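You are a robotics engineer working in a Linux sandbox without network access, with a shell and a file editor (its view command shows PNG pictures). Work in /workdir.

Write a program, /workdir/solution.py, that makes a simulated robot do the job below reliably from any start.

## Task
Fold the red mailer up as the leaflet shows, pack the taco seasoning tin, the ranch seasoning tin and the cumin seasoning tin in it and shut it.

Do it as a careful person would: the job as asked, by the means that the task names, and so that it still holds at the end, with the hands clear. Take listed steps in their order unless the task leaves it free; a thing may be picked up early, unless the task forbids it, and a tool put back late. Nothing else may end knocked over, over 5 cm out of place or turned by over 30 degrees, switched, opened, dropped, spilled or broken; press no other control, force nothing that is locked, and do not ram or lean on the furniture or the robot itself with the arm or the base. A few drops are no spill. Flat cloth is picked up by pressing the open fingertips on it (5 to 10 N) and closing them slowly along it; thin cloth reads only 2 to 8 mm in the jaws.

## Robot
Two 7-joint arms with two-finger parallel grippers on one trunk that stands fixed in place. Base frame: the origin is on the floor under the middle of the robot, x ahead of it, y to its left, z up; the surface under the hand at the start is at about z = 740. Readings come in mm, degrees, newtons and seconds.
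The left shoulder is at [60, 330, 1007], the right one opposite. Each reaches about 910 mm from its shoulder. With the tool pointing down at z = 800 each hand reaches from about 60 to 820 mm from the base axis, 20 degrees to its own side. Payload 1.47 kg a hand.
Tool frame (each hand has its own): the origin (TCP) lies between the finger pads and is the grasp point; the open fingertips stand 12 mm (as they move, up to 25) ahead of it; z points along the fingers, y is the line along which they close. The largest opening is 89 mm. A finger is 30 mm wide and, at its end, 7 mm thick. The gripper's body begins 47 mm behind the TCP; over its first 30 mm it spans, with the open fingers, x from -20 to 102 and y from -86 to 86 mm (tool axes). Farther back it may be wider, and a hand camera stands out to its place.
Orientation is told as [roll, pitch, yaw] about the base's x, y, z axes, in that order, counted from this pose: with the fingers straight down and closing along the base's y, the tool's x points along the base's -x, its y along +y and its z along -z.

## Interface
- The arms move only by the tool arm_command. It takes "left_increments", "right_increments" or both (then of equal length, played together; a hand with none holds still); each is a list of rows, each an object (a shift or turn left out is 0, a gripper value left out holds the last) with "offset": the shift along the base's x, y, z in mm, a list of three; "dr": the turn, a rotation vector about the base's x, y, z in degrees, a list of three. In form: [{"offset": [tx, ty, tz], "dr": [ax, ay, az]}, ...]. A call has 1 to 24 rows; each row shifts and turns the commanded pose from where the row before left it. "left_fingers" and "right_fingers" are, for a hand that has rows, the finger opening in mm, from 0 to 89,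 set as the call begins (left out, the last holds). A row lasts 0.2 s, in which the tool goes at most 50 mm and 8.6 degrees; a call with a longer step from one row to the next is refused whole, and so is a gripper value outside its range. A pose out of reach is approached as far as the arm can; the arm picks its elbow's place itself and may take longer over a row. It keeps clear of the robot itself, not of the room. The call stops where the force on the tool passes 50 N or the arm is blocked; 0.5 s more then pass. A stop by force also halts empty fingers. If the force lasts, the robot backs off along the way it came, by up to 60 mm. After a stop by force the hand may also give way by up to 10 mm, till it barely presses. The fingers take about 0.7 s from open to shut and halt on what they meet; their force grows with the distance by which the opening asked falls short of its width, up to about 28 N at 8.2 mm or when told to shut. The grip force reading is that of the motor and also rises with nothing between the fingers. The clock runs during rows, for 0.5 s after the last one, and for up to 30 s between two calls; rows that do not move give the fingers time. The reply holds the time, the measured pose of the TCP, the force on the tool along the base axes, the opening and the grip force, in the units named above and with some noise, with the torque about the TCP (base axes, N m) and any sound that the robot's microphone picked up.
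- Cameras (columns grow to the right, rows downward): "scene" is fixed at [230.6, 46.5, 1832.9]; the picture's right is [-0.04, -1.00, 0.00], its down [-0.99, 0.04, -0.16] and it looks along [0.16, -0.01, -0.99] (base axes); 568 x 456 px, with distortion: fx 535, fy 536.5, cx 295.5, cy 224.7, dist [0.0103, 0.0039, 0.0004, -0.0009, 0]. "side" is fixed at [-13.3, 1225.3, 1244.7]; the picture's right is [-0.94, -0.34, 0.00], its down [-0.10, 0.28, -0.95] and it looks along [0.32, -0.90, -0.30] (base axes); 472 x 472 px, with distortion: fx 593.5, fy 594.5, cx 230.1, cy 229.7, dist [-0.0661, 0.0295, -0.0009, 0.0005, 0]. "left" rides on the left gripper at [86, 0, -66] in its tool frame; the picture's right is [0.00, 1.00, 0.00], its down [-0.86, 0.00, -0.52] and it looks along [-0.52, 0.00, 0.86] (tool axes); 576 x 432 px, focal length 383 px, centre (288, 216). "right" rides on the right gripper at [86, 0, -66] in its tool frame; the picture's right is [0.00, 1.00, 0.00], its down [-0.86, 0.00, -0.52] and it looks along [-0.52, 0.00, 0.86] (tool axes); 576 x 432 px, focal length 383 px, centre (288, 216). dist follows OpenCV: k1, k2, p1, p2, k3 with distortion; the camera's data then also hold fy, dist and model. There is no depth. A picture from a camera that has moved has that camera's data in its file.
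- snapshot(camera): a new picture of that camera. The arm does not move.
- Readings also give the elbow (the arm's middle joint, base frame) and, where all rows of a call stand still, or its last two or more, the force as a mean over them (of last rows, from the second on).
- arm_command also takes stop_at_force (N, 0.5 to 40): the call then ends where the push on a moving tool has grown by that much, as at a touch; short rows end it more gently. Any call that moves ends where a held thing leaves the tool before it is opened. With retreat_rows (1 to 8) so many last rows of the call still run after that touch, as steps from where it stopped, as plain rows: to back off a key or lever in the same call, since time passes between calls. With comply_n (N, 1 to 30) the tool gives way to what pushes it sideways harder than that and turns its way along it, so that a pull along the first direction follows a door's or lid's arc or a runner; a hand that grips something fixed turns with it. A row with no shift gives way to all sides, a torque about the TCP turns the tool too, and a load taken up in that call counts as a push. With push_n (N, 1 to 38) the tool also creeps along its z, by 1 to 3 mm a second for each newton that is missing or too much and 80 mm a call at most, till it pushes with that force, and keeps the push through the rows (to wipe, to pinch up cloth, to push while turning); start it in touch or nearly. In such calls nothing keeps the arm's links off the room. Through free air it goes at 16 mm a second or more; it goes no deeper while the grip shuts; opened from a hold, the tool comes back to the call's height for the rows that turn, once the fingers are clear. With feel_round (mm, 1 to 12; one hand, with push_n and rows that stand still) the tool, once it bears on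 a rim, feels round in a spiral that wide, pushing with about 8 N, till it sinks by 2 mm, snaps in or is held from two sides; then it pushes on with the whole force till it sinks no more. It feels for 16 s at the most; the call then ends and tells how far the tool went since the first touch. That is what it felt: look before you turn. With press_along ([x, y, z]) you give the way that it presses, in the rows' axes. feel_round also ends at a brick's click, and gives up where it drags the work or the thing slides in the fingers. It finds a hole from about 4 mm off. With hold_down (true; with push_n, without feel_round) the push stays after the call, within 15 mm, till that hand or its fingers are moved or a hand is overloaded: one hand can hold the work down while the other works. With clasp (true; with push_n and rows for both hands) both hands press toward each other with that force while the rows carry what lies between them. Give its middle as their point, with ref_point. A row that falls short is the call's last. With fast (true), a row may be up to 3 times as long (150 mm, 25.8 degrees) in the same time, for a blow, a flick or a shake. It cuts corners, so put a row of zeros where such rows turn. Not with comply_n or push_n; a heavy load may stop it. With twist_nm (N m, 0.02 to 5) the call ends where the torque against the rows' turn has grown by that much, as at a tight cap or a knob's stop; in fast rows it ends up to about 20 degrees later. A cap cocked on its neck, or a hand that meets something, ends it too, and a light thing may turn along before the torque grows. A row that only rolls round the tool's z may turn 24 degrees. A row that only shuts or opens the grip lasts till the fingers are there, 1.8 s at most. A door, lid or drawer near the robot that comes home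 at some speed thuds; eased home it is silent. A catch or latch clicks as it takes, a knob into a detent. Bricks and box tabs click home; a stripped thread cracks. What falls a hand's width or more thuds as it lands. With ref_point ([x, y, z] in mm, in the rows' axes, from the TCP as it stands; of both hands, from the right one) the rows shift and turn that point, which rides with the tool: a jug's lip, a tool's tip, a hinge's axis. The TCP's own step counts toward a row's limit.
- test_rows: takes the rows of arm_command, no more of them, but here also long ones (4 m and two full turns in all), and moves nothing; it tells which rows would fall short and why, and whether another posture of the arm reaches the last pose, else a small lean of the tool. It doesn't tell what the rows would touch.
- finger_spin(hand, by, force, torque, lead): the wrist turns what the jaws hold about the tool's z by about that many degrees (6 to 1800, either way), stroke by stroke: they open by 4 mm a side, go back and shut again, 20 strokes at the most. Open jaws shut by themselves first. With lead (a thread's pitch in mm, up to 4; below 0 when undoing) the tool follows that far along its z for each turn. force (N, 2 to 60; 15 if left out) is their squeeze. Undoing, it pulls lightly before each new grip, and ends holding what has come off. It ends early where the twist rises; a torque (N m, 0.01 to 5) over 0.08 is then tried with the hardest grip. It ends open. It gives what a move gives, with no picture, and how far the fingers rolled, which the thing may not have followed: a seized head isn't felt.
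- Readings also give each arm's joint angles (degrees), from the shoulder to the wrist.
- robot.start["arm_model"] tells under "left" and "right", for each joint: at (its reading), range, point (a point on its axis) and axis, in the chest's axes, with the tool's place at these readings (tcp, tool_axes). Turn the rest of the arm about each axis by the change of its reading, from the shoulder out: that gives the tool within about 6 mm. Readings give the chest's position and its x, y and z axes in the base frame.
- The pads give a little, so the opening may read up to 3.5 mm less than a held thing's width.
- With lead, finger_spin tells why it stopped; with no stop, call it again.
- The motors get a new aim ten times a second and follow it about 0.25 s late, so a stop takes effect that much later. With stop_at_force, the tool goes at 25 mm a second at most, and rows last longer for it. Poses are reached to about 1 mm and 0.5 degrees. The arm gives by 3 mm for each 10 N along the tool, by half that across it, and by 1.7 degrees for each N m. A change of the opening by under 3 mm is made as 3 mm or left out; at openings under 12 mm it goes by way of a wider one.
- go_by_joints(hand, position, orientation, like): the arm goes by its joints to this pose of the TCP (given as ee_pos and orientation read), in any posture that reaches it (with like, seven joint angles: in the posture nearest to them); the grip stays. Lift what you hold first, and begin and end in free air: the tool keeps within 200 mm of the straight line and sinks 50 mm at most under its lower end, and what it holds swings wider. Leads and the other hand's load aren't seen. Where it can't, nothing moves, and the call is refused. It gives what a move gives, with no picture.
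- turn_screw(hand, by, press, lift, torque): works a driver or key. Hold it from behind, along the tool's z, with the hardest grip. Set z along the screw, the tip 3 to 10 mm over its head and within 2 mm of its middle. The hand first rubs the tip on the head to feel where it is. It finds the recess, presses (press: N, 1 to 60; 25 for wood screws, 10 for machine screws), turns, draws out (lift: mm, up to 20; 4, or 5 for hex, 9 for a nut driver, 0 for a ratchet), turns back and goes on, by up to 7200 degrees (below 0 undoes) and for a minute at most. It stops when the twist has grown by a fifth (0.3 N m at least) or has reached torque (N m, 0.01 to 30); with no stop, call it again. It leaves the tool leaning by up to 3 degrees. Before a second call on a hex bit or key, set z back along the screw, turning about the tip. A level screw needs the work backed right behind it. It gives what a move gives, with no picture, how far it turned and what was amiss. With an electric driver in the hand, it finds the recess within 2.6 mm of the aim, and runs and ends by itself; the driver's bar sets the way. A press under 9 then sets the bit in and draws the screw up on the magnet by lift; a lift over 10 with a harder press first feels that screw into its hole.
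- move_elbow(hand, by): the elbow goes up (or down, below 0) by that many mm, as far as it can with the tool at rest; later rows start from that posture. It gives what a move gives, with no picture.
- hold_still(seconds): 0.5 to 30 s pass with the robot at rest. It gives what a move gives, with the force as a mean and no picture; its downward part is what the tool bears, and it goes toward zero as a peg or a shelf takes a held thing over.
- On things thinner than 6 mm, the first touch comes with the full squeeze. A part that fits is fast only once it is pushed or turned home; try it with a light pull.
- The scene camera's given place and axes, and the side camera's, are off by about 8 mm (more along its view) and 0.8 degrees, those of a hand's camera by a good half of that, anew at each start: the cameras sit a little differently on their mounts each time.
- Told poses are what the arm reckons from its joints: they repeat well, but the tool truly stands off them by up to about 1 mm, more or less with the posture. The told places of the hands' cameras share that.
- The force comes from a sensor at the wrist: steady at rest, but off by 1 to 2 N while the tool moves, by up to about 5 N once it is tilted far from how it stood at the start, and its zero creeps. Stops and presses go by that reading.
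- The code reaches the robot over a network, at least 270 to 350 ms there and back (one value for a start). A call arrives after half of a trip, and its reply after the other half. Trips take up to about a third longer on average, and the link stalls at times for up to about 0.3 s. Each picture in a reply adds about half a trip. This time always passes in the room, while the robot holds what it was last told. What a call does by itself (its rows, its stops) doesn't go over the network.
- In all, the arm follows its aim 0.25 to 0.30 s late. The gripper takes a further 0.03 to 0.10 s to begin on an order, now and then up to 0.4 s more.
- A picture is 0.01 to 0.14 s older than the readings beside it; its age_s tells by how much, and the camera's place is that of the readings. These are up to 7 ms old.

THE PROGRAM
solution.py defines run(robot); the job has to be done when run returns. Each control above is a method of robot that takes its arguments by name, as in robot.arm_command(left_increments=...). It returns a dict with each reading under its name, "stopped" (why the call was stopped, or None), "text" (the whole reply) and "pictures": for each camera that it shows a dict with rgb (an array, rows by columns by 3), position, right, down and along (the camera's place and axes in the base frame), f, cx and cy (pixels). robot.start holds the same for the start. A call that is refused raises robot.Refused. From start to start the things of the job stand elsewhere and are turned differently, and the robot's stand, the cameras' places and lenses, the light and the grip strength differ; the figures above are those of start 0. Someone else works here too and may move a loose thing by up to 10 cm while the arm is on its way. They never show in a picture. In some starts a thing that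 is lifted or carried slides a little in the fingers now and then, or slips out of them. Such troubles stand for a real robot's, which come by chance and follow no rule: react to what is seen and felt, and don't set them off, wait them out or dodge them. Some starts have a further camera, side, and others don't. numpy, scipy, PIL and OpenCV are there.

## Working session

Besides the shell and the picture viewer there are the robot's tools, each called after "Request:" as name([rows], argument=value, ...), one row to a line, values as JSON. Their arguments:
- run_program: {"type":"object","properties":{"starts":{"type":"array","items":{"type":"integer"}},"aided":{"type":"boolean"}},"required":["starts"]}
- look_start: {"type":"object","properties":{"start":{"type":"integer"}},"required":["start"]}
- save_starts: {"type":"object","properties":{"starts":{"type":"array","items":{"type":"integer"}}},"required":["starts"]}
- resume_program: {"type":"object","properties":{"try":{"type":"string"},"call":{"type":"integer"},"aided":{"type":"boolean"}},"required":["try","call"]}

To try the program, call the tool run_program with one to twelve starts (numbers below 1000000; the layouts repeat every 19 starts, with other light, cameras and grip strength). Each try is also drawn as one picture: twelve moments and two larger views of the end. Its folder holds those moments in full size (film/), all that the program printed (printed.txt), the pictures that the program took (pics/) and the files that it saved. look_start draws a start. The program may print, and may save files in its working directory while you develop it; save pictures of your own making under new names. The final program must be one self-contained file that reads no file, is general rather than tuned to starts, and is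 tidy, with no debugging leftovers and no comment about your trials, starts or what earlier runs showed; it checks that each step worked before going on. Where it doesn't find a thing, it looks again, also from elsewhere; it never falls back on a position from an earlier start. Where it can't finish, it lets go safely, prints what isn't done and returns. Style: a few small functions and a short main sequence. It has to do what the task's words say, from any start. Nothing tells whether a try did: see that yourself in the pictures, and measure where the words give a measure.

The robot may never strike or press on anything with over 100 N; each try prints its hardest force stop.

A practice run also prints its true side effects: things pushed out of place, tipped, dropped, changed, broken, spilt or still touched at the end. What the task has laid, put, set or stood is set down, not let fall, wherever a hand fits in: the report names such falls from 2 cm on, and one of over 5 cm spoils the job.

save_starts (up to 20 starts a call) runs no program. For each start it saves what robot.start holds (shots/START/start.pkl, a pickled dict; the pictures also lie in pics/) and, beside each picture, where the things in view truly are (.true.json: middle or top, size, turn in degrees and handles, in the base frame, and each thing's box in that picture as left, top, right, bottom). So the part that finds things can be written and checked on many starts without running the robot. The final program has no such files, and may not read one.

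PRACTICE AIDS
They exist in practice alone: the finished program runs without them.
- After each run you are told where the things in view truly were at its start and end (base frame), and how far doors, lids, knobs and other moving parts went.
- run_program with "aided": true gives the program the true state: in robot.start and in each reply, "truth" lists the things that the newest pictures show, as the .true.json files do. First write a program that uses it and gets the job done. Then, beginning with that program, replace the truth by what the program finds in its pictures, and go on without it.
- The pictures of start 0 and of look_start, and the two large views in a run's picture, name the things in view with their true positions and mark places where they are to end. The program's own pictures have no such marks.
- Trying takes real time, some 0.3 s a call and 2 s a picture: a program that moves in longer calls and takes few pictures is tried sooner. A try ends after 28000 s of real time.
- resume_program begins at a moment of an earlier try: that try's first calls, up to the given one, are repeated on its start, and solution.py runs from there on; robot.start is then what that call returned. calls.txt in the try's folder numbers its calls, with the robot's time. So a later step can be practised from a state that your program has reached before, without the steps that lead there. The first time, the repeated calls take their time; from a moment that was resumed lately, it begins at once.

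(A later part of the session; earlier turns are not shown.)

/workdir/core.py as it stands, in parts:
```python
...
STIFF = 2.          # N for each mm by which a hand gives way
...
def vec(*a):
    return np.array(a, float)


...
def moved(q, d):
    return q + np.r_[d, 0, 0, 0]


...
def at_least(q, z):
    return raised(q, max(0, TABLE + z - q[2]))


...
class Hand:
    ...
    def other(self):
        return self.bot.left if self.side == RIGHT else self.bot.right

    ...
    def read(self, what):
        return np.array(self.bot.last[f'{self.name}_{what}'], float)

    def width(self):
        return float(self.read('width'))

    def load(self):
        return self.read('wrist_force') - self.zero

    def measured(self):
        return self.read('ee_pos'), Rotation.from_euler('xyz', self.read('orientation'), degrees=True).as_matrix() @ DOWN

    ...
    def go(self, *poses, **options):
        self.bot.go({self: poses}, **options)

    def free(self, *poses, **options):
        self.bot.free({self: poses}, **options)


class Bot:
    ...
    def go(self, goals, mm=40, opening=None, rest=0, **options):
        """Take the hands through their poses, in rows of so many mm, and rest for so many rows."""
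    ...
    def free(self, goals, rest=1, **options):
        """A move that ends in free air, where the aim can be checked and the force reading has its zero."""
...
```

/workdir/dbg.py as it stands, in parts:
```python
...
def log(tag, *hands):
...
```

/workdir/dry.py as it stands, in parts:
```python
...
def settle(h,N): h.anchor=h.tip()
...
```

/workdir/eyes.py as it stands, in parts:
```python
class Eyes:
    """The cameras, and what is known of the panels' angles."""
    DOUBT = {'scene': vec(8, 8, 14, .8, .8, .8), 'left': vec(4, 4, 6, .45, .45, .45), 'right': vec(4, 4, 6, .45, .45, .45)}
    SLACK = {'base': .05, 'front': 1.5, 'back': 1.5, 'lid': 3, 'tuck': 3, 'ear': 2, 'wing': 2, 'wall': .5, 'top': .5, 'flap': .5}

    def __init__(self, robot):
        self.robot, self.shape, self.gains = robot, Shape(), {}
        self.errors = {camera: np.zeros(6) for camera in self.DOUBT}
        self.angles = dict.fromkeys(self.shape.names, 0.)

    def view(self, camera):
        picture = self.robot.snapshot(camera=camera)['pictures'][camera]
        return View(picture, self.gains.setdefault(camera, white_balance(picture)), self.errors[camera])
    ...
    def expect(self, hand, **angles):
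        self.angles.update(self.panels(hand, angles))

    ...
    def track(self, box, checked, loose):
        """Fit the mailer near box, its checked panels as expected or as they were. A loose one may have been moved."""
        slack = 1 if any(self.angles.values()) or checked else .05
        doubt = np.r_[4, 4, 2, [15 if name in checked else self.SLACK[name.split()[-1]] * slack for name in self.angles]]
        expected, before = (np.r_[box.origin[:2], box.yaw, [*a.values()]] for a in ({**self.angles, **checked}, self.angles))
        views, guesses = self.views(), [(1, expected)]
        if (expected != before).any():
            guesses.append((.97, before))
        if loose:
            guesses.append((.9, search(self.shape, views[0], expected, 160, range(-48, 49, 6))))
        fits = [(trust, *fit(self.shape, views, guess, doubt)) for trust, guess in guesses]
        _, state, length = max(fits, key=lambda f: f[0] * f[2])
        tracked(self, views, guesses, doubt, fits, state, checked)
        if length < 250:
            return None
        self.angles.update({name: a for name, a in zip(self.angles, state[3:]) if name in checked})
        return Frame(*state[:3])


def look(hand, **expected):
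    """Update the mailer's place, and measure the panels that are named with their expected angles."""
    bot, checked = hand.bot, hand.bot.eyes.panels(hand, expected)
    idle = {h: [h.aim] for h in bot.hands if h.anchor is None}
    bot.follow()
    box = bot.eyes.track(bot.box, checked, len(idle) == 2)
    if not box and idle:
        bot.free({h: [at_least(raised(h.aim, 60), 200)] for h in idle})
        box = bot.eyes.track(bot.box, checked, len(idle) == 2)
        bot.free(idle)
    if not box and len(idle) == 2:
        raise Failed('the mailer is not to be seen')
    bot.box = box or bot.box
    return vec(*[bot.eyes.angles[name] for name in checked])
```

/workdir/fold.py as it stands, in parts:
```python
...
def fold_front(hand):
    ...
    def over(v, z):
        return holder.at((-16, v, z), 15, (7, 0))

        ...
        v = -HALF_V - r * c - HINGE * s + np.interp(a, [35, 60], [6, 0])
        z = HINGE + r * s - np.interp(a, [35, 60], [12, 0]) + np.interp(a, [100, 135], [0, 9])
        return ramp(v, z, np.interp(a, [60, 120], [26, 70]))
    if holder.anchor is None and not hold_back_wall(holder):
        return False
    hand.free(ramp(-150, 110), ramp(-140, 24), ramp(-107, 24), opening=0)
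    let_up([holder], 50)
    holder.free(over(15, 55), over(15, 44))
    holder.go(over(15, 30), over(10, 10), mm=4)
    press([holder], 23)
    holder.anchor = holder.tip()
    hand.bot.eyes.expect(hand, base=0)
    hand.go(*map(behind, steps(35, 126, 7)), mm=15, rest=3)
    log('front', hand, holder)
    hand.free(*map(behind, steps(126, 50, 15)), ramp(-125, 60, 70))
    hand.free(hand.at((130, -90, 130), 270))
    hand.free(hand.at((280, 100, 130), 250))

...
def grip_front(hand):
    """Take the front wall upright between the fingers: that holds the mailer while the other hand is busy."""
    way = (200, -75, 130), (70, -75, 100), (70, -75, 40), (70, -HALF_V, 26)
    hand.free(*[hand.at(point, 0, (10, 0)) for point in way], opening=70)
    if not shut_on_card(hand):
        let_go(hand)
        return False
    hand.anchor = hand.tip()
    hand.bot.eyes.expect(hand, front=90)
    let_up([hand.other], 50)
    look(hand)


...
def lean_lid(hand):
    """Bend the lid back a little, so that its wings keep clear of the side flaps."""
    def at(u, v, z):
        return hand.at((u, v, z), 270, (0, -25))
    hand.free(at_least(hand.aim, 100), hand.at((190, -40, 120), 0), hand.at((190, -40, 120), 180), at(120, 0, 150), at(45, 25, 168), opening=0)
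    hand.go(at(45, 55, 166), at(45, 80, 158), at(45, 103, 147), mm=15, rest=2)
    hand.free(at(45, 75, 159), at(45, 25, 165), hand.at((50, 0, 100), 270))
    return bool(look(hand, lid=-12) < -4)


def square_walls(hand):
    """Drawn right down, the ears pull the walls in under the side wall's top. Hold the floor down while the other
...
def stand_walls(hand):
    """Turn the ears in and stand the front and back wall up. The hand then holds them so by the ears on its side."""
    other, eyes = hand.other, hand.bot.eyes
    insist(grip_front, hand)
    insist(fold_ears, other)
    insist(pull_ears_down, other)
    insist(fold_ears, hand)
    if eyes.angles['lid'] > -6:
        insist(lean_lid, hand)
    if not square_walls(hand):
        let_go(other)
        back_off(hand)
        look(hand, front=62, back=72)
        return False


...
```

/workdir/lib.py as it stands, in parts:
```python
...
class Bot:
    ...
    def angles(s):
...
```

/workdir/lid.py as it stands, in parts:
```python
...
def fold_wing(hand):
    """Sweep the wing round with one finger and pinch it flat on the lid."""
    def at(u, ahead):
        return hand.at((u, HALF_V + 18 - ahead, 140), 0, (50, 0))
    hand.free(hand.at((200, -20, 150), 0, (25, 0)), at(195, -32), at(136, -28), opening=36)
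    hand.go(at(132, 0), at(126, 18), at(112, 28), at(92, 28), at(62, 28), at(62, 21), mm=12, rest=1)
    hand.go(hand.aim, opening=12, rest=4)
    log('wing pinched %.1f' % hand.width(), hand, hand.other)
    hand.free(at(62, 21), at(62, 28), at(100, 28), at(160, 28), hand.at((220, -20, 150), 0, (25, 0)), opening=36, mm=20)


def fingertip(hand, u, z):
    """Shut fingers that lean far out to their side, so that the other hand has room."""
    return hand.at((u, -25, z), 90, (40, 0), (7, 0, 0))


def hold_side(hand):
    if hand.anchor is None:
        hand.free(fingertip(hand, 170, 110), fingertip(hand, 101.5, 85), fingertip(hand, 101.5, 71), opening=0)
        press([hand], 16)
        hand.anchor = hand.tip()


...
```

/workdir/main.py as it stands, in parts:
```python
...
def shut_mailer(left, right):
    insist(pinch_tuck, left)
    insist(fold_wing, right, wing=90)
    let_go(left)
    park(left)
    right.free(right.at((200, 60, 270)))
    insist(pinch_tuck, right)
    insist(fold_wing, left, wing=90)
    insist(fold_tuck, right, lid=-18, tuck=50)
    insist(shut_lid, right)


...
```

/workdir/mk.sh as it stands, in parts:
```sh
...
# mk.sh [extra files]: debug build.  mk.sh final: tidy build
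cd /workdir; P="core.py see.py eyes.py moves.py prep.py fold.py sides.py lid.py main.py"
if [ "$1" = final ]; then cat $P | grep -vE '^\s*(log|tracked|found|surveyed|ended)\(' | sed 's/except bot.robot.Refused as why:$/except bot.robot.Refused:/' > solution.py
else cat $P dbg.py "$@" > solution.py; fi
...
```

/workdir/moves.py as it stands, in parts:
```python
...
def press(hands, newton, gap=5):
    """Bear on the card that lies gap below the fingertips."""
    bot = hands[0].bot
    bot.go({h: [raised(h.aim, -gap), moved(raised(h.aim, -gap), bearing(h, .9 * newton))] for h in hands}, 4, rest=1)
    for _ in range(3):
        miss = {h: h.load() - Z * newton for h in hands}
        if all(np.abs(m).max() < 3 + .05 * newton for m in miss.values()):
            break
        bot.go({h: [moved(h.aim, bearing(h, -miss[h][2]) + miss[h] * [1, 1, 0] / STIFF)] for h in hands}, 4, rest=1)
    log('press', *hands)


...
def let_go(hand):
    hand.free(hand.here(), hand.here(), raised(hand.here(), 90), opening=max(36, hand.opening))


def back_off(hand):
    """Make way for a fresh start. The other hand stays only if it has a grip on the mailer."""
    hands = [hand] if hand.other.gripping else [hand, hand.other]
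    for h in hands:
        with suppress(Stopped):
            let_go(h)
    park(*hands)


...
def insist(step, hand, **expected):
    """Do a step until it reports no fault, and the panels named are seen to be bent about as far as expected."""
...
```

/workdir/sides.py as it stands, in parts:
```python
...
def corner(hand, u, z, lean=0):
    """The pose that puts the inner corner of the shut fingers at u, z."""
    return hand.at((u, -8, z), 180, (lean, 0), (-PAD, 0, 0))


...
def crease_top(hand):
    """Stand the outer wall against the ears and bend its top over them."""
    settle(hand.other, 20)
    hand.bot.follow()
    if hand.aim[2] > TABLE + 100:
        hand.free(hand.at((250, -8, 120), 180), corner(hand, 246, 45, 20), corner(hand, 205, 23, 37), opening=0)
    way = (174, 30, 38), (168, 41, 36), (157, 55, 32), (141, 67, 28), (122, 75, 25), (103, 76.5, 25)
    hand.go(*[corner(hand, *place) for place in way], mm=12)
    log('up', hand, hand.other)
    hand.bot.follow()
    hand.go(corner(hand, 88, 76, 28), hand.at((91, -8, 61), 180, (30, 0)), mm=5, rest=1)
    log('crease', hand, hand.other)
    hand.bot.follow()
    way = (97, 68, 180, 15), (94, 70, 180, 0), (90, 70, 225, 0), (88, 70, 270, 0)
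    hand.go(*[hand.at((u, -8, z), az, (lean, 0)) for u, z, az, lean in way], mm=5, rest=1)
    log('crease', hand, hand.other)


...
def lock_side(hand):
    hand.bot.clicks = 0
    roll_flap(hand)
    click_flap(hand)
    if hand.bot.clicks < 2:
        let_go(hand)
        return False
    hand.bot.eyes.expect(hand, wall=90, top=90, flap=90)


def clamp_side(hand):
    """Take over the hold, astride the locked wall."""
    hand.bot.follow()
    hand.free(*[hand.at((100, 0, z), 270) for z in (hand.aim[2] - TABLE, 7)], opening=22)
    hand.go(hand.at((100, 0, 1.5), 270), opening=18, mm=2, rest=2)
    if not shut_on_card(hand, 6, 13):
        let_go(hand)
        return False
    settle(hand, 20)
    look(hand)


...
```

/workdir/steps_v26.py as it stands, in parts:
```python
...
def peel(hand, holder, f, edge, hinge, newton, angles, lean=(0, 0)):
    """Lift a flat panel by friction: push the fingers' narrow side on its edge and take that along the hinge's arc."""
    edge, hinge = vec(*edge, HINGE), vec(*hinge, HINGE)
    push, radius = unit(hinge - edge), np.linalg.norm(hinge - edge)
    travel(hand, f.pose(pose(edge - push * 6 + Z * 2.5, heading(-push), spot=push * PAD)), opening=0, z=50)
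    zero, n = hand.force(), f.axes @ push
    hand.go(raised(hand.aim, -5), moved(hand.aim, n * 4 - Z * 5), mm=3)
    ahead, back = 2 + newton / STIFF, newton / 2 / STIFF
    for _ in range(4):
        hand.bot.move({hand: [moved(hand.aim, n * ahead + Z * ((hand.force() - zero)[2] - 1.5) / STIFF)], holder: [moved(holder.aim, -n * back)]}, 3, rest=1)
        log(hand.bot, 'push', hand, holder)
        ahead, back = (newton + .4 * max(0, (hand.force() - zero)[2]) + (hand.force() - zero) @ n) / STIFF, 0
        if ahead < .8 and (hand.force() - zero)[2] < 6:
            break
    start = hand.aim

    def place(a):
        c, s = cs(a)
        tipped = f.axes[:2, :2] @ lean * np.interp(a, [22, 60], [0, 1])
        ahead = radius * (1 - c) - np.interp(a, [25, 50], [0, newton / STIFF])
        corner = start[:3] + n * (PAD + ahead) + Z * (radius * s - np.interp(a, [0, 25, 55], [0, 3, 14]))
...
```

```bash
cd /workdir && mkdir -p old50 && cp core.py see.py eyes.py moves.py prep.py fold.py sides.py lid.py main.py old50/ && python3 - <<'E'
def sub(f,a,b):
    s=open(f).read(); assert s.count(a)==1,(f,a,s.count(a)); open(f,'w').write(s.replace(a,b))
# walls
sub('fold.py',"""    settle(hand, 20)
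    return bool((look(hand, front=89.5, back=89.5) > 85).all())
""","""    settle(hand, 20)
    return confirm(hand, 14, front=89.5, back=89.5)
""")
sub('fold.py',"""    other, eyes = hand.other, hand.bot.eyes
    insist(grip_front, hand)
""","""    other = hand.other
    if other.gripping:
        let_go(other)
        back_off(hand)
        look(hand, front=62, back=72)
    insist(grip_front, hand)
""")
sub('fold.py',"""    if eyes.angles['lid'] > -6:
        insist(lean_lid, hand)
    if not square_walls(hand):
        let_go(other)
        back_off(hand)
        look(hand, front=62, back=72)
        return False
""","""    insist(lean_lid, hand)
    return square_walls(hand)
""")
sub('fold.py',"hand.bot.eyes.expect(hand, front=90)","hand.bot.eyes.expect(hand, base=0, front=90)")
sub('fold.py',"""    hand.free(at_least(hand.aim, 100), hand.at((190, -40, 120), 0), hand.at((190, -40, 120), 180), at(120, 0, 150), at(45, 25, 168), opening=0)
""","""    aside = hand.at((190, -40, 120), 180)
    hand.free(at_least(hand.aim, 100), np.r_[aside[:3], hand.aim[3:]], aside, at(120, 0, 150), at(45, 25, 168), opening=0)
""")
sub('fold.py',"15, (7, 0))","15, (14, 0))")
sub('fold.py',"""over(10, 10), mm=4)
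    press([holder], 23)""","""over(10, 12), mm=4)
    press([holder], 19)""")
sub('eyes.py',"""    return vec(*[bot.eyes.angles[name] for name in checked])
""","""    return vec(*[bot.eyes.angles[name] for name in checked])


def confirm(hand, margin, **angles):
    \"\"\"Are these panels bent so far? They are seen edge on, so their known angles are kept rather than those measured.\"\"\"
    bent = bool((look(hand, **angles) > vec(*angles.values()) - margin).all())
    if bent:
        hand.bot.eyes.expect(hand, **angles)
    return bent
""")
sub('eyes.py',"""    SLACK = {'base': .05, 'front': 1.5, 'back': 1.5, 'lid': 3, 'tuck': 3, 'ear': 2, 'wing': 2, 'wall': .5, 'top': .5, 'flap': .5}
""","")
sub('eyes.py',"""        self.angles = dict.fromkeys(self.shape.names, 0.)
""","""        self.angles = dict.fromkeys(self.shape.names, 0.)
        self.slack = {'base': .05, 'front': 1.5, 'back': 1.5, 'lid': 3, 'tuck': 3, 'ear': 2, 'wing': 2, 'wall': .5, 'top': .5, 'flap': .5}
""")
sub('eyes.py',"""        slack = 1 if any(self.angles.values()) or checked else .05
        doubt = np.r_[4, 4, 2, [15 if name in checked else self.SLACK[name.split()[-1]] * slack for name in self.angles]]""",
"""        bent = 1 if any(self.angles.values()) or checked else .05
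        doubt = np.r_[4, 4, 2, [15 if name in checked else self.slack[name.split()[-1]] * bent for name in self.angles]]""")
sub('sides.py',"""    hand.bot.eyes.expect(hand, wall=90, top=90, flap=90)
""","""    hand.bot.eyes.expect(hand, front=90, back=90, wall=90, top=90, flap=90)
    hand.bot.eyes.slack.update(front=.5, back=.5)
""")
sub('sides.py',"""    hand.go(corner(hand, 88, 76, 28), hand.at((91, -8, 61), 180, (30, 0)), mm=5, rest=1)
""","""    hand.go(corner(hand, 88, 76, 28), hand.at((93, -8, 63.5), 180, (30, 0)), mm=5, rest=1)
    log('crease', hand, hand.other)
    if norm(hand.load()) < 20:
        hand.go(hand.at((91, -8, 61), 180, (30, 0)), mm=3, rest=1)
""")
sub('moves.py',"""    for _ in range(3):
        miss = hand.load() - Z * newton
        if np.abs(miss).max() < 2.5:
            break
        hand.go(moved(hand.aim, miss / STIFF * [.8, .8, 1]), mm=4, rest=1)""","""    for _ in range(4):
        miss = hand.load() - Z * newton
        if np.abs(miss).max() < 2.5:
            break
        hand.go(moved(hand.aim, .65 * miss / STIFF), mm=4, rest=1)""")
sub('moves.py',"if hand.other.gripping else","if hand.other.gripping and hand.other.width() > 1.5 else")
sub('lid.py',"""opening=36, mm=20)
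""","""opening=36, mm=20)
    return confirm(hand, 20, wing=90)
""")
sub('lid.py',"""    if hand.anchor is None:
        hand.free(fingertip(hand, 170, 110),""","""    \"\"\"Bear on the top of the side wall, unless the hand does so already.\"\"\"
    if hand.anchor is None or hand.load()[2] < 8:
        hand.free(at_least(hand.aim, 110), fingertip(hand, 170, 110),""")
sub('main.py',"fold_wing, right, wing=90","fold_wing, right")
sub('main.py',"fold_wing, left, wing=90","fold_wing, left")
sub('mk.sh'," | sed 's/except bot.robot.Refused as why:$/except bot.robot.Refused:/'","")
E
./mk.sh && cat dry.py | head -30
```

```text
1531 solution.py
"""kinematic dry run of the whole program, perception and forces stubbed"""
import sys,json,glob,numpy as np,fake,lib,solution as S
xe=[185,230,330,275,305,283,335,232,232,250,290,268,222,220,282,225,225,205,185]
n=int(sys.argv[1]); upto=sys.argv[2] if len(sys.argv)>2 else ''
T={t['name']:t for p in glob.glob(f'shots/{n}/pics/*.true.json') for t in json.load(open(p))['things']}
r=fake.Fake(n); r.st.pop('truth'); r.start.pop('truth')
def gbj(hand,position,orientation,like):
    r.q[hand],e=lib.ik(hand,np.array(position),lib.ori2R(orientation),np.array(like,float),60)
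    print('gbj',end=' '); r.st.update({hand+'_joint angles':list(r.q[hand]),hand+'_elbow':lib.fk(hand,r.q[hand])[2][3],hand+'_ee_pos':position,hand+'_orientation':orientation,'text':'' if e<2 else 'gbj short','stopped':None}); return dict(r.st)
r.go_by_joints=gbj
m=T['red mailer']; W=dict(box=S.Frame(*m['centre'][:2],m['yaw']),tins={k:np.array(T[k+' seasoning tin']['centre'][:2],float) if k+' seasoning tin' in T else np.array([560.,-400]) for k in S.TINS})
S.Eyes.view=lambda s,c:None
S.Eyes.find_blank=lambda s,v,calibrate=False:W['box']
def track(s,box,checked,loose): s.angles.update(checked); return W['box']
S.Eyes.track=track
S.table_edge=lambda v,l:xe[n]
S.spot_tin=lambda v,name,e:(1,tuple(W['tins'][name]))
_drag=S.drag
def drag(bot,goal): _drag(bot,goal); bot.box=W['box']=S.between(W['box'],goal,.8); print('drag',end='; ')
S.drag=drag
S.press=lambda hs,N,gap=5:[h.go(S.raised(h.aim,-gap)) for h in hs]
def settle(h,N): h.anchor=h.tip()
S.settle=settle; S.Bot.follow=lambda s:None
def bite(h,q,way,N,holder=None): h.go(S.raised(q,30),q); return np.zeros(3)
S.bite=bite
S.shut_on_card=lambda h,*a:h.go(h.aim,opening=0) or setattr(h,'gripping',True) or True
_click=S.click_flap; S.bearing=lambda h,N:np.zeros(3)
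S.click_flap=lambda h:_click(h) or setattr(h.bot,'clicks',2)
_w=S.Hand.width; S.Hand.width=lambda s:46. if W.get('tin')==s.name and _w(s)<46 else _w(s)
_pick=S.pick_up
```

```bash
cd /workdir && python3 dry.py 0 2>&1 | tail -8 | cut -c1-300
```

```text
   TEXT 96 right near limit row 0 [383. -65. 775.] [ 57.   9. -18. 148. -51.  13. 175.]
fold_ears True 100 266; lean_lid True 104 282;    TEXT 105 arms 121 [[136, 270, 1289], [283, 156, 991], [342, 101, 898]] [[139, -245, 1281], [298, -73, 1020], [350, -17, 923]]
   TEXT 106 arms 120 [[136, 270, 1289], [283, 156, 991], [342, 101, 898]] [[141, -242, 1280], [298, -73, 1015], [350, -17, 918]]
   TEXT 107 arms 119 [[133, 273, 1290], [283, 156, 995], [342, 101, 902]] [[141, -242, 1280], [298, -73, 1015], [350, -17, 918]]
   TEXT 108 arms 120 [[134, 272, 1289], [283, 156, 993], [342, 101, 900]] [[141, -242, 1280], [298, -73, 1015], [350, -17, 918]]
   TEXT 109 arms 120 [[134, 272, 1289], [283, 156, 993], [342, 101, 900]] [[103, -283, 1298], [298, -73, 1095], [350, -17, 998]]
stand_walls True 112 296; finish_ear True 115 304; lift_side True 122 324; crease_top True 126 336; lock_side True 161 388; clamp_side True 164 393; finish_ear True 167 401; lift_side True 174 421; crease_top True 178 432; lock_side True 213 485; taco [585. 345.] -> [376.  37.]; ranch [399. 408.] ->
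t=709
```

Request:
run_program(starts=[33,34,19,37,20,21,24,26,32,35,36,25], aided=true)

```text
start 33: the program ran to its end; ended at 832 s after 417 calls; force stops 5, the hardest at 60 N; side effects: none; picture: runs/051_start33/film.png
truly, at the start (base frame, mm): red mailer middle [385.0, 10.0, 741.0], turned -88.0 degrees; taco seasoning tin middle [709.0, 197.0, 757.0], turned -174.0 degrees; red mailer inside top [389.0, 11.0, 743.0], turned -88.0 degrees; ranch seasoning tin middle [582.0, 234.0, 757.0], turned 3.0 degrees; cumin seasoning tin middle [635.0, -228.0, 757.0], turned 145.0 degrees; red mailer right back ear middle [482.0, -113.0, 741.0], turned to 0.0 degrees (shut 90.0, open 0.0); red mailer right outer wall middle [391.0, -124.0, 741.0], turned to 0.0 degrees (shut 90.0, open 0.0); red mailer right wall top middle [392.0, -159.0, 741.0], turned to 0.0 degrees (shut 90.0, open 0.0); red mailer right inner wall middle [394.0, -194.0, 741.0], turned to 0.0 degrees (shut 90.0, open 0.0); red mailer left inner wall middle [377.0, 214.0, 741.0], turned to 0.0 degrees (shut 90.0, open 0.0); red mailer left wall top middle [378.0, 180.0, 741.0], turned to 0.0 degrees (shut 90.0, open 0.0); red mailer right lid wing middle [575.0, -97.0, 741.0], turned to 0.0 degrees (shut 90.0, open 0.0); red mailer right front ear middle [299.0, -121.0, 741.0], turned to -0.0 degrees (shut 90.0, open 0.0); red mailer left back ear middle [472.0, 141.0, 741.0], turned to 0.0 degrees (shut 90.0, open 0.0); red mailer left outer wall middle [380.0, 145.0, 741.0], turned to 0.0 degrees (shut 90.0, open 0.0); red mailer back wall middle [478.0, 14.0, 741.0], turned to -0.0 degrees (shut 90.0, open 0.0)
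truly, at the end (base frame, mm): red mailer middle [468.0, -14.0, 741.0], turned -86.0 degrees; taco seasoning tin middle [492.0, 25.0, 760.0], turned 150.0 degrees; red mailer inside top [472.0, -14.0, 743.0], turned -86.0 degrees; ranch seasoning tin middle [497.0, -49.0, 760.0], turned -31.0 degrees; cumin seasoning tin middle [447.0, -14.0, 760.0], turned -170.0 degrees; red mailer right wall top middle [474.0, -114.0, 805.0], turned to 82.2 degrees (shut 90.0, open 0.0); red mailer right front ear middle [440.0, -116.0, 772.0], turned to 89.5 degrees (shut 90.0, open 0.0); red mailer right outer wall middle [474.0, -117.0, 773.0], turned to 89.6 degrees (shut 90.0, open 0.0); red mailer right inner wall middle [474.0, -110.0, 774.0], turned to 97.1 degrees (shut 90.0, open 0.0); red mailer right lid wing middle [474.0, -106.0, 779.0], turned to 90.2 degrees (shut 90.0, open 0.0); red mailer left wall top middle [462.0, 86.0, 805.0], turned to 77.7 degrees (shut 90.0, open 0.0); red mailer right back ear middle [508.0, -112.0, 771.0], turned to 89.6 degrees (shut 90.0, open 0.0); red mailer left front ear middle [427.0, 84.0, 772.0], turned to 89.6 degrees (shut 90.0, open 0.0); red mailer left outer wall middle [461.0, 89.0, 773.0], turned to 89.7 degrees (shut 90.0, open 0.0); red mailer left inner wall middle [462.0, 82.0, 775.0], turned to 101.5 degrees (shut 90.0, open 0.0); red mailer left lid wing middle [463.0, 77.0, 779.0], turned to 90.7 degrees (shut 90.0, open 0.0)
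truly, parts that move: red mailer right back ear turns from 90 (shut) to 0 (open) degrees: 0 at the start, -8 to 164.8 on the way, 89.6 at the end; red mailer right outer wall turns from 90 (shut) to 0 (open) degrees: 0 at the start, -0.2 to 91 on the way, 89.6 at the end; red mailer right wall top turns from 90 (shut) to 0 (open) degrees: 0 at the start, -0.1 to 98.1 on the way, 82.2 at the end; red mailer right inner wall turns from 90 (shut) to 0 (open) degrees: 0 at the start, -0.1 to 108.3 on the way, 97.1 at the end; red mailer left inner wall turns from 90 (shut) to 0 (open) degrees: 0 at the start, 0 to 121.6 on the way, 101.5 at the end; red mailer left wall top turns from 90 (shut) to 0 (open) degrees: 0 at the start, -0.2 to 79.1 on the way, 77.7 at the end; red mailer right lid wing turns from 90 (shut) to 0 (open) degrees: 0 at the start, -0.3 to 166.8 on the way, 90.2 at the end; red mailer right front ear turns from 90 (shut) to 0 (open) degrees: -0 at the start, -0 to 168 on the way, 89.5 at the end
-2)/-1
379 750s wing pinched 12.4 L(-62.0,57.8,139.7)F(-0.8,-1.3,-0.3) R(19.9,60.8,195.0)F(0.6,1.1,0.0) B=90 Lbe=90 Lfe=90 Li=102 Lw=167 Lo=90 Lt=78 Rw=90 Rt=82
383   look (463.8,-14.1,272.7) by (0.3,1.3,0.1) len (1502,1388) left wing=85/90.7 err(0.2,1.8,0.7)
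383 754s == fold_wing True L(-221.0,-21.5,149.5)F(0.0,0.0,0.0) R(19.6,59.2,194.9)F(0.1,-0.1,-0.1) B=90 Lbe=90 Lfe=90 Li=102 Lw=91 Lo=90 Lt=78 Rw=90 Rt=82 box(-0,-2)/-1
386 764s press L(-96.0,-25.1,68.4)F(0.0,-1.3,14.9) B=90 F=89 Lbe=90 Lfe=90 Li=102 Lw=91 Lo=90 Lt=78 Rw=90 box(-0,-2)/-1
387 767s tuck R(19.1,139.8,155.8)F(-0.3,1.0,5.9) L(-96.3,-24.7,68.4)F(0.1,-0.4,14.1) B=86 F=90 Lbe=90 Lfe=90 Li=102 Lw=91 Lo=90 Lt=78 Lid=-40 Rw=90 T=104
392   look (465.3,-14.6,272.8) by (0.8,1.0,0.1) len (1061,1059) lid=-17/-17.8 tuck=51/53.5 err(0.6,1.3,-0.2)
392 772s == fold_tuck True R(19.4,63.8,237.3)F(0.0,0.0,0.0) L(-96.8,-25.9,68.3)F(-0.3,-0.6,14.5) B=90 F=90 Lbe=90 Lfe=90 Li=102 Lw=91 Lo=90 Lt=78 Lid=-18 Rw=90 T=54
396 789s lid R(24.5,-7.7,105.3)F(-1.4,-0.5,4.5) L(-97.0,-25.8,68.3)F(0.1,0.6,13.3) F=90 Lbe=90 Lfe=90 Li=102 Lw=92 Lo=90 Lt=78 Lid=42 Rw=90 Rt=82 T=111
397 791s lid R(24.8,-17.3,78.4)F(-0.5,0.6,4.2) L(-97.0,-25.8,68.3)F(-0.5,-0.1,14.1) F=90 Lbe=90 Lfe=90 Li=102 Lw=96 Lo=90 Lt=78 Lid=64 Rw=90 Rt=82 T=111
   TEXT 399 stopped in row 8 (right hand): the held thing left the tool; the commanded pose is now the measured one
400 798s taken R(25.1,-17.6,75.0)F(-0.8,0.6,-1.1) L(-56.5,-24.7,100.6)F(0.3,0.7,0.6) F=90 Lfe=90 Li=102 Lw=91 Lo=90 Lt=78 Lid=72 Ri=97 Rw=90 Rt=82 T=102 box(-0,3)/1
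401 802s clear R(199.9,-20.9,170.0)F(0.0,0.0,0.0) L(-56.5,-24.8,100.7)F(0.0,0.2,1.2) B=91 F=90 Lbe=90 Lfe=90 Li=102 Lw=91 Lo=90 Lt=78 Lid=72 Rt=82 T=102 box(-0,3)/1
402 804s down R(199.6,-20.8,169.8)F(-0.0,-0.1,-0.2) L(-56.6,-25.4,75.7)F(0.5,-0.3,1.2) B=91 F=89 Lbe=90 Lfe=90 Li=102 Lw=91 Lo=90 Lt=78 Lid=85 Rt=82 T=94 box(-0,3)/1
404 808s press L(-57.6,-25.6,64.9)F(0.0,-1.4,12.4) B=91 F=89 Lbe=90 Lfe=90 Li=102 Lw=91 Lo=90 Lt=78 Lid=91 Rt=82 T=88 box(-0,3)/1
410   look (469.3,-14.0,273.8) by (-0.2,3.9,1.0) len (1393,1001,1393) lid=89/None tuck=90/None err(0.1,1.3,-0.2)
410 820s == shut_lid True R(199.3,-28.2,169.8)F(0.1,-0.1,0.0) L(-220.5,-20.0,170.2)F(0.0,0.0,0.0) Lfe=90 Li=102 Lw=91 Lo=90 Lt=78 Rbe=90 Rfe=90 Ri=97 Rw=90 Ro=90 Rt=82
The mailer is folded, packed and shut.
417 830s end L(-348.8,-66.2,259.0)F(-0.1,0.1,-0.1) R(309.4,-110.4,259.9)F(0.0,0.0,0.0) Lfe=90 Li=102 Lw=91 Lo=90 Lt=78 Rbe=90 Rfe=90 Ri=97 Rw=90 Ro=90 Rt=82

start 34: the program ran to its end; ended at 776 s after 390 calls; force stops 0; side effects: none; picture: runs/051_start34/film.png
truly, at the start (base frame, mm): red mailer middle [414.0, -157.0, 741.0], turned -79.0 degrees; taco seasoning tin middle [489.0, 247.0, 757.0], turned -174.0 degrees; red mailer inside top [418.0, -156.0, 743.0], turned -79.0 degrees; ranch seasoning tin middle [602.0, 123.0, 757.0], turned 163.0 degrees; cumin seasoning tin middle [572.0, -413.0, 757.0], turned 174.0 degrees; red mailer right back ear middle [528.0, -265.0, 741.0], turned to 0.0 degrees (shut 90.0, open 0.0); red mailer right inner wall middle [452.0, -357.0, 741.0], turned to 0.0 degrees (shut 90.0, open 0.0); red mailer right wall top middle [446.0, -323.0, 741.0], turned to 0.0 degrees (shut 90.0, open 0.0); red mailer right outer wall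 middle [440.0, -289.0, 741.0], turned to 0.0 degrees (shut 90.0, open 0.0); red mailer right lid wing middle [618.0, -235.0, 741.0], turned to 0.0 degrees (shut 90.0, open 0.0); red mailer left inner wall middle [376.0, 44.0, 741.0], turned to 0.0 degrees (shut 90.0, open 0.0); red mailer left wall top middle [383.0, 10.0, 741.0], turned to 0.0 degrees (shut 90.0, open 0.0); red mailer right front ear middle [348.0, -299.0, 741.0], turned to -0.0 degrees (shut 90.0, open 0.0); red mailer back wall middle [506.0, -139.0, 741.0], turned to -0.0 degrees (shut 90.0, open 0.0); red mailer left outer wall middle [389.0, -24.0, 741.0], turned to 0.0 degrees (shut 90.0, open 0.0); red mailer left back ear middle [481.0, -14.0, 741.0], turned to 0.0 degrees (shut 90.0, open 0.0)
truly, at the end (base frame, mm): red mailer middle [394.0, -9.0, 741.0], turned -81.0 degrees; taco seasoning tin middle [420.0, 31.0, 760.0], turned 154.0 degrees; red mailer inside top [398.0, -9.0, 743.0], turned -81.0 degrees; ranch seasoning tin middle [430.0, -41.0, 760.0], turned 131.0 degrees; cumin seasoning tin middle [366.0, -14.0, 760.0], turned -117.0 degrees; red mailer right wall top middle [409.0, -108.0, 805.0], turned to 85.1 degrees (shut 90.0, open 0.0); red mailer right front ear middle [375.0, -113.0, 772.0], turned to 89.5 degrees (shut 90.0, open 0.0); red mailer right outer wall middle [409.0, -112.0, 773.0], turned to 89.6 degrees (shut 90.0, open 0.0); red mailer left wall top middle [378.0, 90.0, 805.0], turned to 81.9 degrees (shut 90.0, open 0.0); red mailer right lid wing middle [408.0, -100.0, 779.0], turned to 90.8 degrees (shut 90.0, open 0.0); red mailer right inner wall middle [408.0, -105.0, 774.0], turned to 94.2 degrees (shut 90.0, open 0.0); red mailer right back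 ear middle [442.0, -103.0, 771.0], turned to 89.6 degrees (shut 90.0, open 0.0); red mailer left outer wall middle [378.0, 93.0, 773.0], turned to 89.6 degrees (shut 90.0, open 0.0); red mailer left back ear middle [412.0, 95.0, 771.0], turned to 89.6 degrees (shut 90.0, open 0.0); red mailer left inner wall middle [379.0, 86.0, 774.0], turned to 97.4 degrees (shut 90.0, open 0.0); red mailer left lid wing middle [380.0, 82.0, 779.0], turned to 90.4 degrees (shut 90.0, open 0.0)
truly, parts that move: red mailer right back ear turns from 90 (shut) to 0 (open) degrees: 0 at the start, -7.5 to 160.7 on the way, 89.6 at the end; red mailer right inner wall turns from 90 (shut) to 0 (open) degrees: 0 at the start, 0 to 107.3 on the way, 94.2 at the end; red mailer right wall top turns from 90 (shut) to 0 (open) degrees: 0 at the start, 0 to 98.1 on the way, 85.1 at the end; red mailer right outer wall turns from 90 (shut) to 0 (open) degrees: 0 at the start, -0.2 to 91.1 on the way, 89.6 at the end; red mailer right lid wing turns from 90 (shut) to 0 (open) degrees: 0 at the start, -1.3 to 166.6 on the way, 90.8 at the end; red mailer left inner wall turns from 90 (shut) to 0 (open) degrees: 0 at the start, 0 to 109.4 on the way, 97.4 at the end; red mailer left wall top turns from 90 (shut) to 0 (open) degrees: 0 at the start, -0.4 to 98.2 on the way, 81.9 at the end; red mailer right front ear turns from 90 (shut) to 0 (open) degrees: -0 at the start, -0 to 171.8 on the way, 89.5 at the end
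85 T=3 box(-1,-3)/-1
354   look (389.5,-10.6,277.8) by (-0.5,-1.5,0.1) len (1278,1147) left wing=98/90.4 err(0.7,0.4,0.8)
354 696s == fold_wing True L(-220.8,-17.8,150.4)F(0.0,0.0,0.0) R(21.2,67.2,194.2)F(0.2,-0.3,1.2) B=91 Lbe=90 Lfe=90 Li=98 Lw=90 Lo=90 Lt=81 Lid=-4 Rw=91 Rt=85 T=3
   TEXT 356 left hand out of reach, approached as far as the arm can: row 1
358 708s press L(-95.4,-25.1,68.2)F(0.3,-0.6,14.4) B=91 F=90 Lbe=90 Lfe=90 Li=98 Lw=90 Lo=90 Lt=81 Lid=-4 Rw=91 T=3
359 711s tuck R(19.1,140.4,156.7)F(2.4,1.4,6.6) L(-95.7,-24.8,68.2)F(0.3,-0.1,13.9) B=87 F=90 Lbe=90 Lfe=90 Li=98 Lw=90 Lo=90 Lt=82 Lid=-41 Rw=91 T=104 box(-1,2)/0
364   look (391.4,-9.7,278.1) by (-0.4,1.8,0.4) len (1006,1004) lid=-17/-18.3 tuck=51/53.3 err(0.7,0.3,0.1)
364 716s == fold_tuck True R(20.3,63.5,238.0)F(0.0,0.0,0.0) L(-95.1,-26.3,68.2)F(0.2,-0.2,14.1) B=90 F=90 Lbe=90 Lfe=90 Li=98 Lw=90 Lo=90 Lt=82 Lid=-18 Rw=91 T=53
368 732s lid R(24.7,-8.0,105.9)F(1.3,-1.3,4.6) L(-95.2,-26.3,68.1)F(-0.2,-0.3,14.3) F=90 Lbe=90 Lfe=90 Li=98 Lw=94 Lo=90 Lt=82 Lid=43 Rw=91 Rt=85 T=109
369 734s lid R(25.0,-17.0,79.6)F(1.2,-0.4,5.2) L(-95.3,-26.3,68.1)F(-0.1,0.0,14.0) F=90 Lbe=90 Lfe=90 Li=98 Lw=100 Lo=90 Lt=82 Lid=64 Rw=91 Rt=85 T=110
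   TEXT 371 stopped in row 8 (right hand): the held thing left the tool; the commanded pose is now the measured one
372 741s taken R(24.6,-18.7,76.1)F(0.4,-0.1,-1.2) L(-56.3,-24.6,100.5)F(-0.1,0.0,0.8) F=89 Lfe=90 Li=97 Lw=90 Lo=90 Lt=82 Lid=72 Ri=94 Rw=91 Rt=85 T=102 box(-0,3)/1
373 745s clear R(199.6,-20.5,169.9)F(0.0,0.0,0.0) L(-56.4,-24.5,100.5)F(-0.2,0.3,0.7) B=91 F=89 Lbe=90 Lfe=90 Li=97 Lw=90 Lo=90 Lt=82 Lid=72 Rt=85 T=102 box(-0,3)/1
374 747s down R(199.5,-20.5,169.8)F(-0.1,0.0,-0.1) L(-56.8,-25.4,75.2)F(0.6,-0.5,1.6) B=91 F=89 Lbe=90 Lfe=90 Li=97 Lw=90 Lo=90 Lt=82 Lid=85 Rt=85 T=94 box(-0,3)/1
376 750s press L(-57.2,-25.2,65.1)F(0.2,-1.0,13.2) B=91 F=89 Lbe=90 Lfe=90 Li=97 Lw=90 Lo=90 Lt=82 Lid=91 Rt=85 T=88 box(-0,3)/1
   TEXT 380 left hand out of reach, approached as far as the arm can: row 1
383   look (393.9,-9.5,279.4) by (0.4,2.5,1.3) len (1352,987,1352) lid=89/None tuck=90/None err(0.5,-0.2,0.4)
383 763s == shut_lid True R(198.5,-27.3,169.8)F(0.0,0.1,-0.1) L(-221.0,-17.3,170.1)F(0.0,0.0,0.0) Lfe=90 Li=97 Lw=90 Lo=90 Lt=82 Rbe=90 Rfe=90 Ri=94 Rw=91 Ro=90 Rt=85
The mailer is folded, packed and shut.
390 774s end L(-337.4,41.8,260.0)F(0.1,-0.0,0.0) R(313.8,-65.2,260.3)F(0.0,0.0,0.0) Lbe=90 Li=97 Lw=90 Lo=90 Lt=82 Rbe=90 Rfe=90 Ri=94 Rw=91 Ro=90 Rt=85

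start 19: the program ran to its end; ended at 780 s after 394 calls; force stops 0; side effects: none; picture: runs/051_start19/film.png
truly, at the start (base frame, mm): red mailer middle [348.0, 26.0, 741.0], turned -111.0 degrees; taco seasoning tin middle [397.0, 313.0, 757.0], turned -162.0 degrees; red mailer inside top [352.0, 25.0, 743.0], turned -111.0 degrees; ranch seasoning tin middle [399.0, 408.0, 757.0], turned 171.0 degrees; cumin seasoning tin middle [370.0, -227.0, 757.0], turned -20.0 degrees; red mailer left inner wall middle [421.0, 217.0, 741.0], turned to 0.0 degrees (shut 90.0, open 0.0); red mailer left wall top middle [409.0, 185.0, 741.0], turned to 0.0 degrees (shut 90.0, open 0.0); red mailer right lid wing middle [480.0, -148.0, 741.0], turned to 0.0 degrees (shut 90.0, open 0.0); red mailer right back ear middle [388.0, -125.0, 741.0], turned to 0.0 degrees (shut 90.0, open 0.0); red mailer left outer wall middle [397.0, 152.0, 741.0], turned to 0.0 degrees (shut 90.0, open 0.0); red mailer lid middle [521.0, -40.0, 741.0], turned to -0.0 degrees (shut 90.0, open 0.0); red mailer back wall middle [435.0, -7.0, 741.0], turned to -0.0 degrees (shut 90.0, open 0.0); red mailer left front ear middle [308.0, 178.0, 741.0], turned to -0.0 degrees (shut 90.0, open 0.0); red mailer left back ear middle [479.0, 112.0, 741.0], turned to 0.0 degrees (shut 90.0, open 0.0); red mailer right outer wall middle [300.0, -100.0, 741.0], turned to 0.0 degrees (shut 90.0, open 0.0); red mailer tuck flap middle [602.0, -71.0, 741.0], turned to -0.0 degrees (shut 90.0, open 0.0)
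truly, at the end (base frame, mm): red mailer middle [352.0, -6.0, 741.0], turned -88.0 degrees; taco seasoning tin middle [377.0, 31.0, 760.0], turned 150.0 degrees; red mailer inside top [356.0, -5.0, 743.0], turned -88.0 degrees; ranch seasoning tin middle [380.0, -41.0, 760.0], turned 109.0 degrees; cumin seasoning tin middle [324.0, -7.0, 760.0], turned 14.0 degrees; red mailer right wall top middle [355.0, -106.0, 805.0], turned to 81.8 degrees (shut 90.0, open 0.0); red mailer left wall top middle [349.0, 95.0, 805.0], turned to 82.0 degrees (shut 90.0, open 0.0); red mailer right outer wall middle [355.0, -109.0, 773.0], turned to 89.6 degrees (shut 90.0, open 0.0); red mailer right back ear middle [389.0, -105.0, 771.0], turned to 89.6 degrees (shut 90.0, open 0.0); red mailer right inner wall middle [355.0, -102.0, 774.0], turned to 97.5 degrees (shut 90.0, open 0.0); red mailer right lid wing middle [356.0, -97.0, 779.0], turned to 91.6 degrees (shut 90.0, open 0.0); red mailer right front ear middle [321.0, -107.0, 772.0], turned to 89.5 degrees (shut 90.0, open 0.0); red mailer left outer wall middle [349.0, 98.0, 773.0], turned to 89.6 degrees (shut 90.0, open 0.0); red mailer left back ear middle [382.0, 96.0, 771.0], turned to 89.6 degrees (shut 90.0, open 0.0); red mailer left inner wall middle [349.0, 91.0, 774.0], turned to 97.3 degrees (shut 90.0, open 0.0); red mailer left lid wing middle [350.0, 86.0, 779.0], turned to 91.2 degrees (shut 90.0, open 0.0)
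truly, parts that move: red mailer left inner wall turns from 90 (shut) to 0 (open) degrees: 0 at the start, 0 to 110.2 on the way, 97.3 at the end; red mailer left wall top turns from 90 (shut) to 0 (open) degrees: 0 at the start, -0.3 to 97.9 on the way, 82 at the end; red mailer right lid wing turns from 90 (shut) to 0 (open) degrees: 0 at the start, -1.3 to 169.8 on the way, 91.6 at the end; red mailer right back ear turns from 90 (shut) to 0 (open) degrees: 0 at the start, -6.6 to 161.8 on the way, 89.6 at the end; red mailer left outer wall turns from 90 (shut) to 0 (open) degrees: 0 at the start, -0.1 to 91 on the way, 89.6 at the end; red mailer lid turns from 90 (shut) to 0 (open) degrees: -0 at the start, -40.1 to 91.5 on the way, 91.5 at the end; red mailer back wall turns from 90 (shut) to 0 (open) degrees: -0 at the start, -0 to 138.9 on the way, 90.7 at the end; red mailer left front ear turns from 90 (shut) to 0 (open) degrees: -0 at the start, -0 to 159.9 on the way, 89.5 at the end
-4 Rw=92 Rt=82 T=3 box(-1,-4)/-0
359   look (347.4,-5.2,271.3) by (-0.0,-2.1,0.1) len (1561,1426) left wing=84/91.3 err(1.3,1.4,0.3)
359 702s == fold_wing True L(-220.7,-16.9,150.1)F(0.0,0.0,0.0) R(19.4,64.5,194.1)F(-0.2,-0.2,0.0) B=91 Lbe=90 Lfe=90 Li=97 Lw=91 Lo=90 Lt=82 Lid=-4 Rw=92 Rt=82 T=3
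   TEXT 361 left hand out of reach, approached as far as the arm can: row 1
362 712s press L(-95.5,-24.3,68.5)F(0.3,-2.6,13.5) B=91 F=90 Lbe=90 Lfe=90 Li=97 Lw=91 Lo=90 Lt=82 Lid=-4 Rw=92 T=3
363 716s tuck R(19.0,139.6,155.9)F(-0.0,-0.8,5.9) L(-95.7,-22.9,68.6)F(0.4,-0.1,12.4) B=86 F=90 Lbe=90 Lfe=90 Li=97 Lw=91 Lo=90 Lt=82 Lid=-40 Rw=92 T=104
368   look (348.4,-5.4,270.8) by (0.2,-0.5,-0.5) len (1103,1101) lid=-18/-18.2 tuck=52/53.4 err(0.4,1.4,-0.2)
368 720s == fold_tuck True R(20.0,64.6,239.1)F(0.0,0.0,0.0) L(-95.5,-24.5,68.6)F(0.2,-0.1,12.5) B=90 F=90 Lbe=90 Lfe=90 Li=97 Lw=91 Lo=90 Lt=82 Lid=-18 Rw=92 T=53
372 736s lid R(24.3,-7.5,105.7)F(-0.2,0.1,3.8) L(-95.7,-24.5,68.5)F(-0.2,-1.0,13.5) F=90 Lbe=90 Lfe=90 Li=97 Lw=94 Lo=90 Lt=82 Lid=42 Rw=92 Rt=82 T=112
373 738s lid R(24.5,-17.4,79.4)F(0.7,0.4,4.1) L(-95.7,-24.5,68.5)F(-0.0,-0.3,12.5) F=90 Lbe=90 Lfe=90 Li=97 Lw=99 Lo=90 Lt=82 Lid=63 Rw=92 Rt=82 T=112
   TEXT 375 left hand out of reach, approached as far as the arm can: row 1
   TEXT 376 stopped in row 8 (right hand): the held thing left the tool; the commanded pose is now the measured one
377 745s taken R(25.8,-17.9,75.2)F(0.9,-0.2,-1.4) L(-57.1,-25.0,100.9)F(-0.0,-0.5,2.3) F=90 Lfe=90 Li=97 Lw=91 Lo=90 Lt=82 Lid=72 Ri=98 Rw=92 Rt=82 T=102 box(1,4)/1
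378 750s clear R(199.9,-20.4,170.0)F(0.0,0.0,0.0) L(-57.3,-25.0,100.6)F(-0.3,0.3,1.4) B=91 F=90 Lbe=90 Lfe=90 Li=97 Lw=91 Lo=90 Lt=82 Lid=72 Rt=82 T=102 box(1,4)/1
379 752s down R(199.6,-20.3,170.0)F(-0.1,0.3,-0.2) L(-56.5,-25.3,75.4)F(0.5,-0.5,2.0) B=91 F=90 Lbe=90 Lfe=90 Li=97 Lw=91 Lo=90 Lt=82 Lid=85 Rt=82 T=94 box(1,4)/1
381 755s press L(-58.0,-25.1,65.0)F(-0.6,-2.1,14.9) B=91 F=89 Lbe=90 Lfe=90 Li=97 Lw=91 Lo=90 Lt=82 Lid=92 Rt=82 T=88 box(1,4)/1
387   look (352.9,-6.6,272.0) by (1.5,4.5,1.1) len (1212,827,1212) lid=89/None tuck=90/None err(0.6,0.9,-0.0)
387 767s == shut_lid True R(197.4,-28.8,170.0)F(0.0,0.4,0.1) L(-221.8,-20.3,170.0)F(0.0,0.0,0.0) Lfe=90 Li=97 Lw=91 Lo=90 Lt=82 Rbe=90 Rfe=90 Ri=98 Rw=92 Ro=90 Rt=82
The mailer is folded, packed and shut.
394 778s end L(-335.8,38.3,259.8)F(-0.0,-0.1,0.2) R(323.5,15.8,259.8)F(0.0,0.0,0.0) Lbe=90 Li=97 Lw=91 Lo=90 Lt=82 Rbe=90 Rfe=90 Ri=98 Rw=92 Ro=90 Rt=82

start 37: the program ran to its end; ended at 792 s after 384 calls; force stops 0; side effects: none; picture: runs/051_start37/film.png
truly, at the start (base frame, mm): red mailer middle [329.0, -117.0, 741.0], turned -73.0 degrees; taco seasoning tin middle [413.0, 299.0, 757.0], turned 150.0 degrees; red mailer inside top [332.0, -116.0, 743.0], turned -73.0 degrees; ranch seasoning tin middle [422.0, 157.0, 757.0], turned -14.0 degrees; cumin seasoning tin middle [464.0, -384.0, 757.0], turned -131.0 degrees; red mailer right back ear middle [453.0, -213.0, 741.0], turned to 0.0 degrees (shut 90.0, open 0.0); red mailer right wall top middle [378.0, -280.0, 741.0], turned to 0.0 degrees (shut 90.0, open 0.0); red mailer right inner wall middle [388.0, -313.0, 741.0], turned to 0.0 degrees (shut 90.0, open 0.0); red mailer right outer wall middle [368.0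, -247.0, 741.0], turned to 0.0 degrees (shut 90.0, open 0.0); red mailer right lid wing middle [540.0, -174.0, 741.0], turned to 0.0 degrees (shut 90.0, open 0.0); red mailer left lid wing middle [472.0, 47.0, 741.0], turned to 0.0 degrees (shut 90.0, open 0.0); red mailer back wall middle [418.0, -90.0, 741.0], turned to -0.0 degrees (shut 90.0, open 0.0); red mailer right front ear middle [278.0, -266.0, 741.0], turned to -0.0 degrees (shut 90.0, open 0.0); red mailer lid middle [505.0, -64.0, 741.0], turned to -0.0 degrees (shut 90.0, open 0.0); red mailer tuck flap middle [589.0, -38.0, 741.0], turned to -0.0 degrees (shut 90.0, open 0.0); red mailer left back ear middle [379.0, 31.0, 741.0], turned to 0.0 degrees (shut 90.0, open 0.0)
truly, at the end (base frame, mm): red mailer middle [350.0, -2.0, 741.0], turned -86.0 degrees; taco seasoning tin middle [376.0, 37.0, 760.0], turned 107.0 degrees; red mailer inside top [354.0, -2.0, 743.0], turned -86.0 degrees; ranch seasoning tin middle [380.0, -36.0, 760.0], turned -30.0 degrees; cumin seasoning tin middle [320.0, -5.0, 760.0], turned -74.0 degrees; red mailer right wall top middle [357.0, -102.0, 805.0], turned to 82.8 degrees (shut 90.0, open 0.0); red mailer left wall top middle [343.0, 98.0, 805.0], turned to 83.6 degrees (shut 90.0, open 0.0); red mailer right outer wall middle [357.0, -105.0, 773.0], turned to 89.6 degrees (shut 90.0, open 0.0); red mailer right inner wall middle [357.0, -98.0, 774.0], turned to 96.5 degrees (shut 90.0, open 0.0); red mailer right lid wing middle [357.0, -93.0, 779.0], turned to 91.3 degrees (shut 90.0, open 0.0); red mailer right back ear middle [390.0, -99.0, 771.0], turned to 89.6 degrees (shut 90.0, open 0.0); red mailer right front ear middle [323.0, -104.0, 772.0],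 turned to 89.5 degrees (shut 90.0, open 0.0); red mailer left back ear middle [376.0, 100.0, 771.0], turned to 89.6 degrees (shut 90.0, open 0.0); red mailer left outer wall middle [342.0, 101.0, 773.0], turned to 89.6 degrees (shut 90.0, open 0.0); red mailer left inner wall middle [343.0, 94.0, 774.0], turned to 95.7 degrees (shut 90.0, open 0.0); red mailer left lid wing middle [344.0, 89.0, 779.0], turned to 91.6 degrees (shut 90.0, open 0.0)
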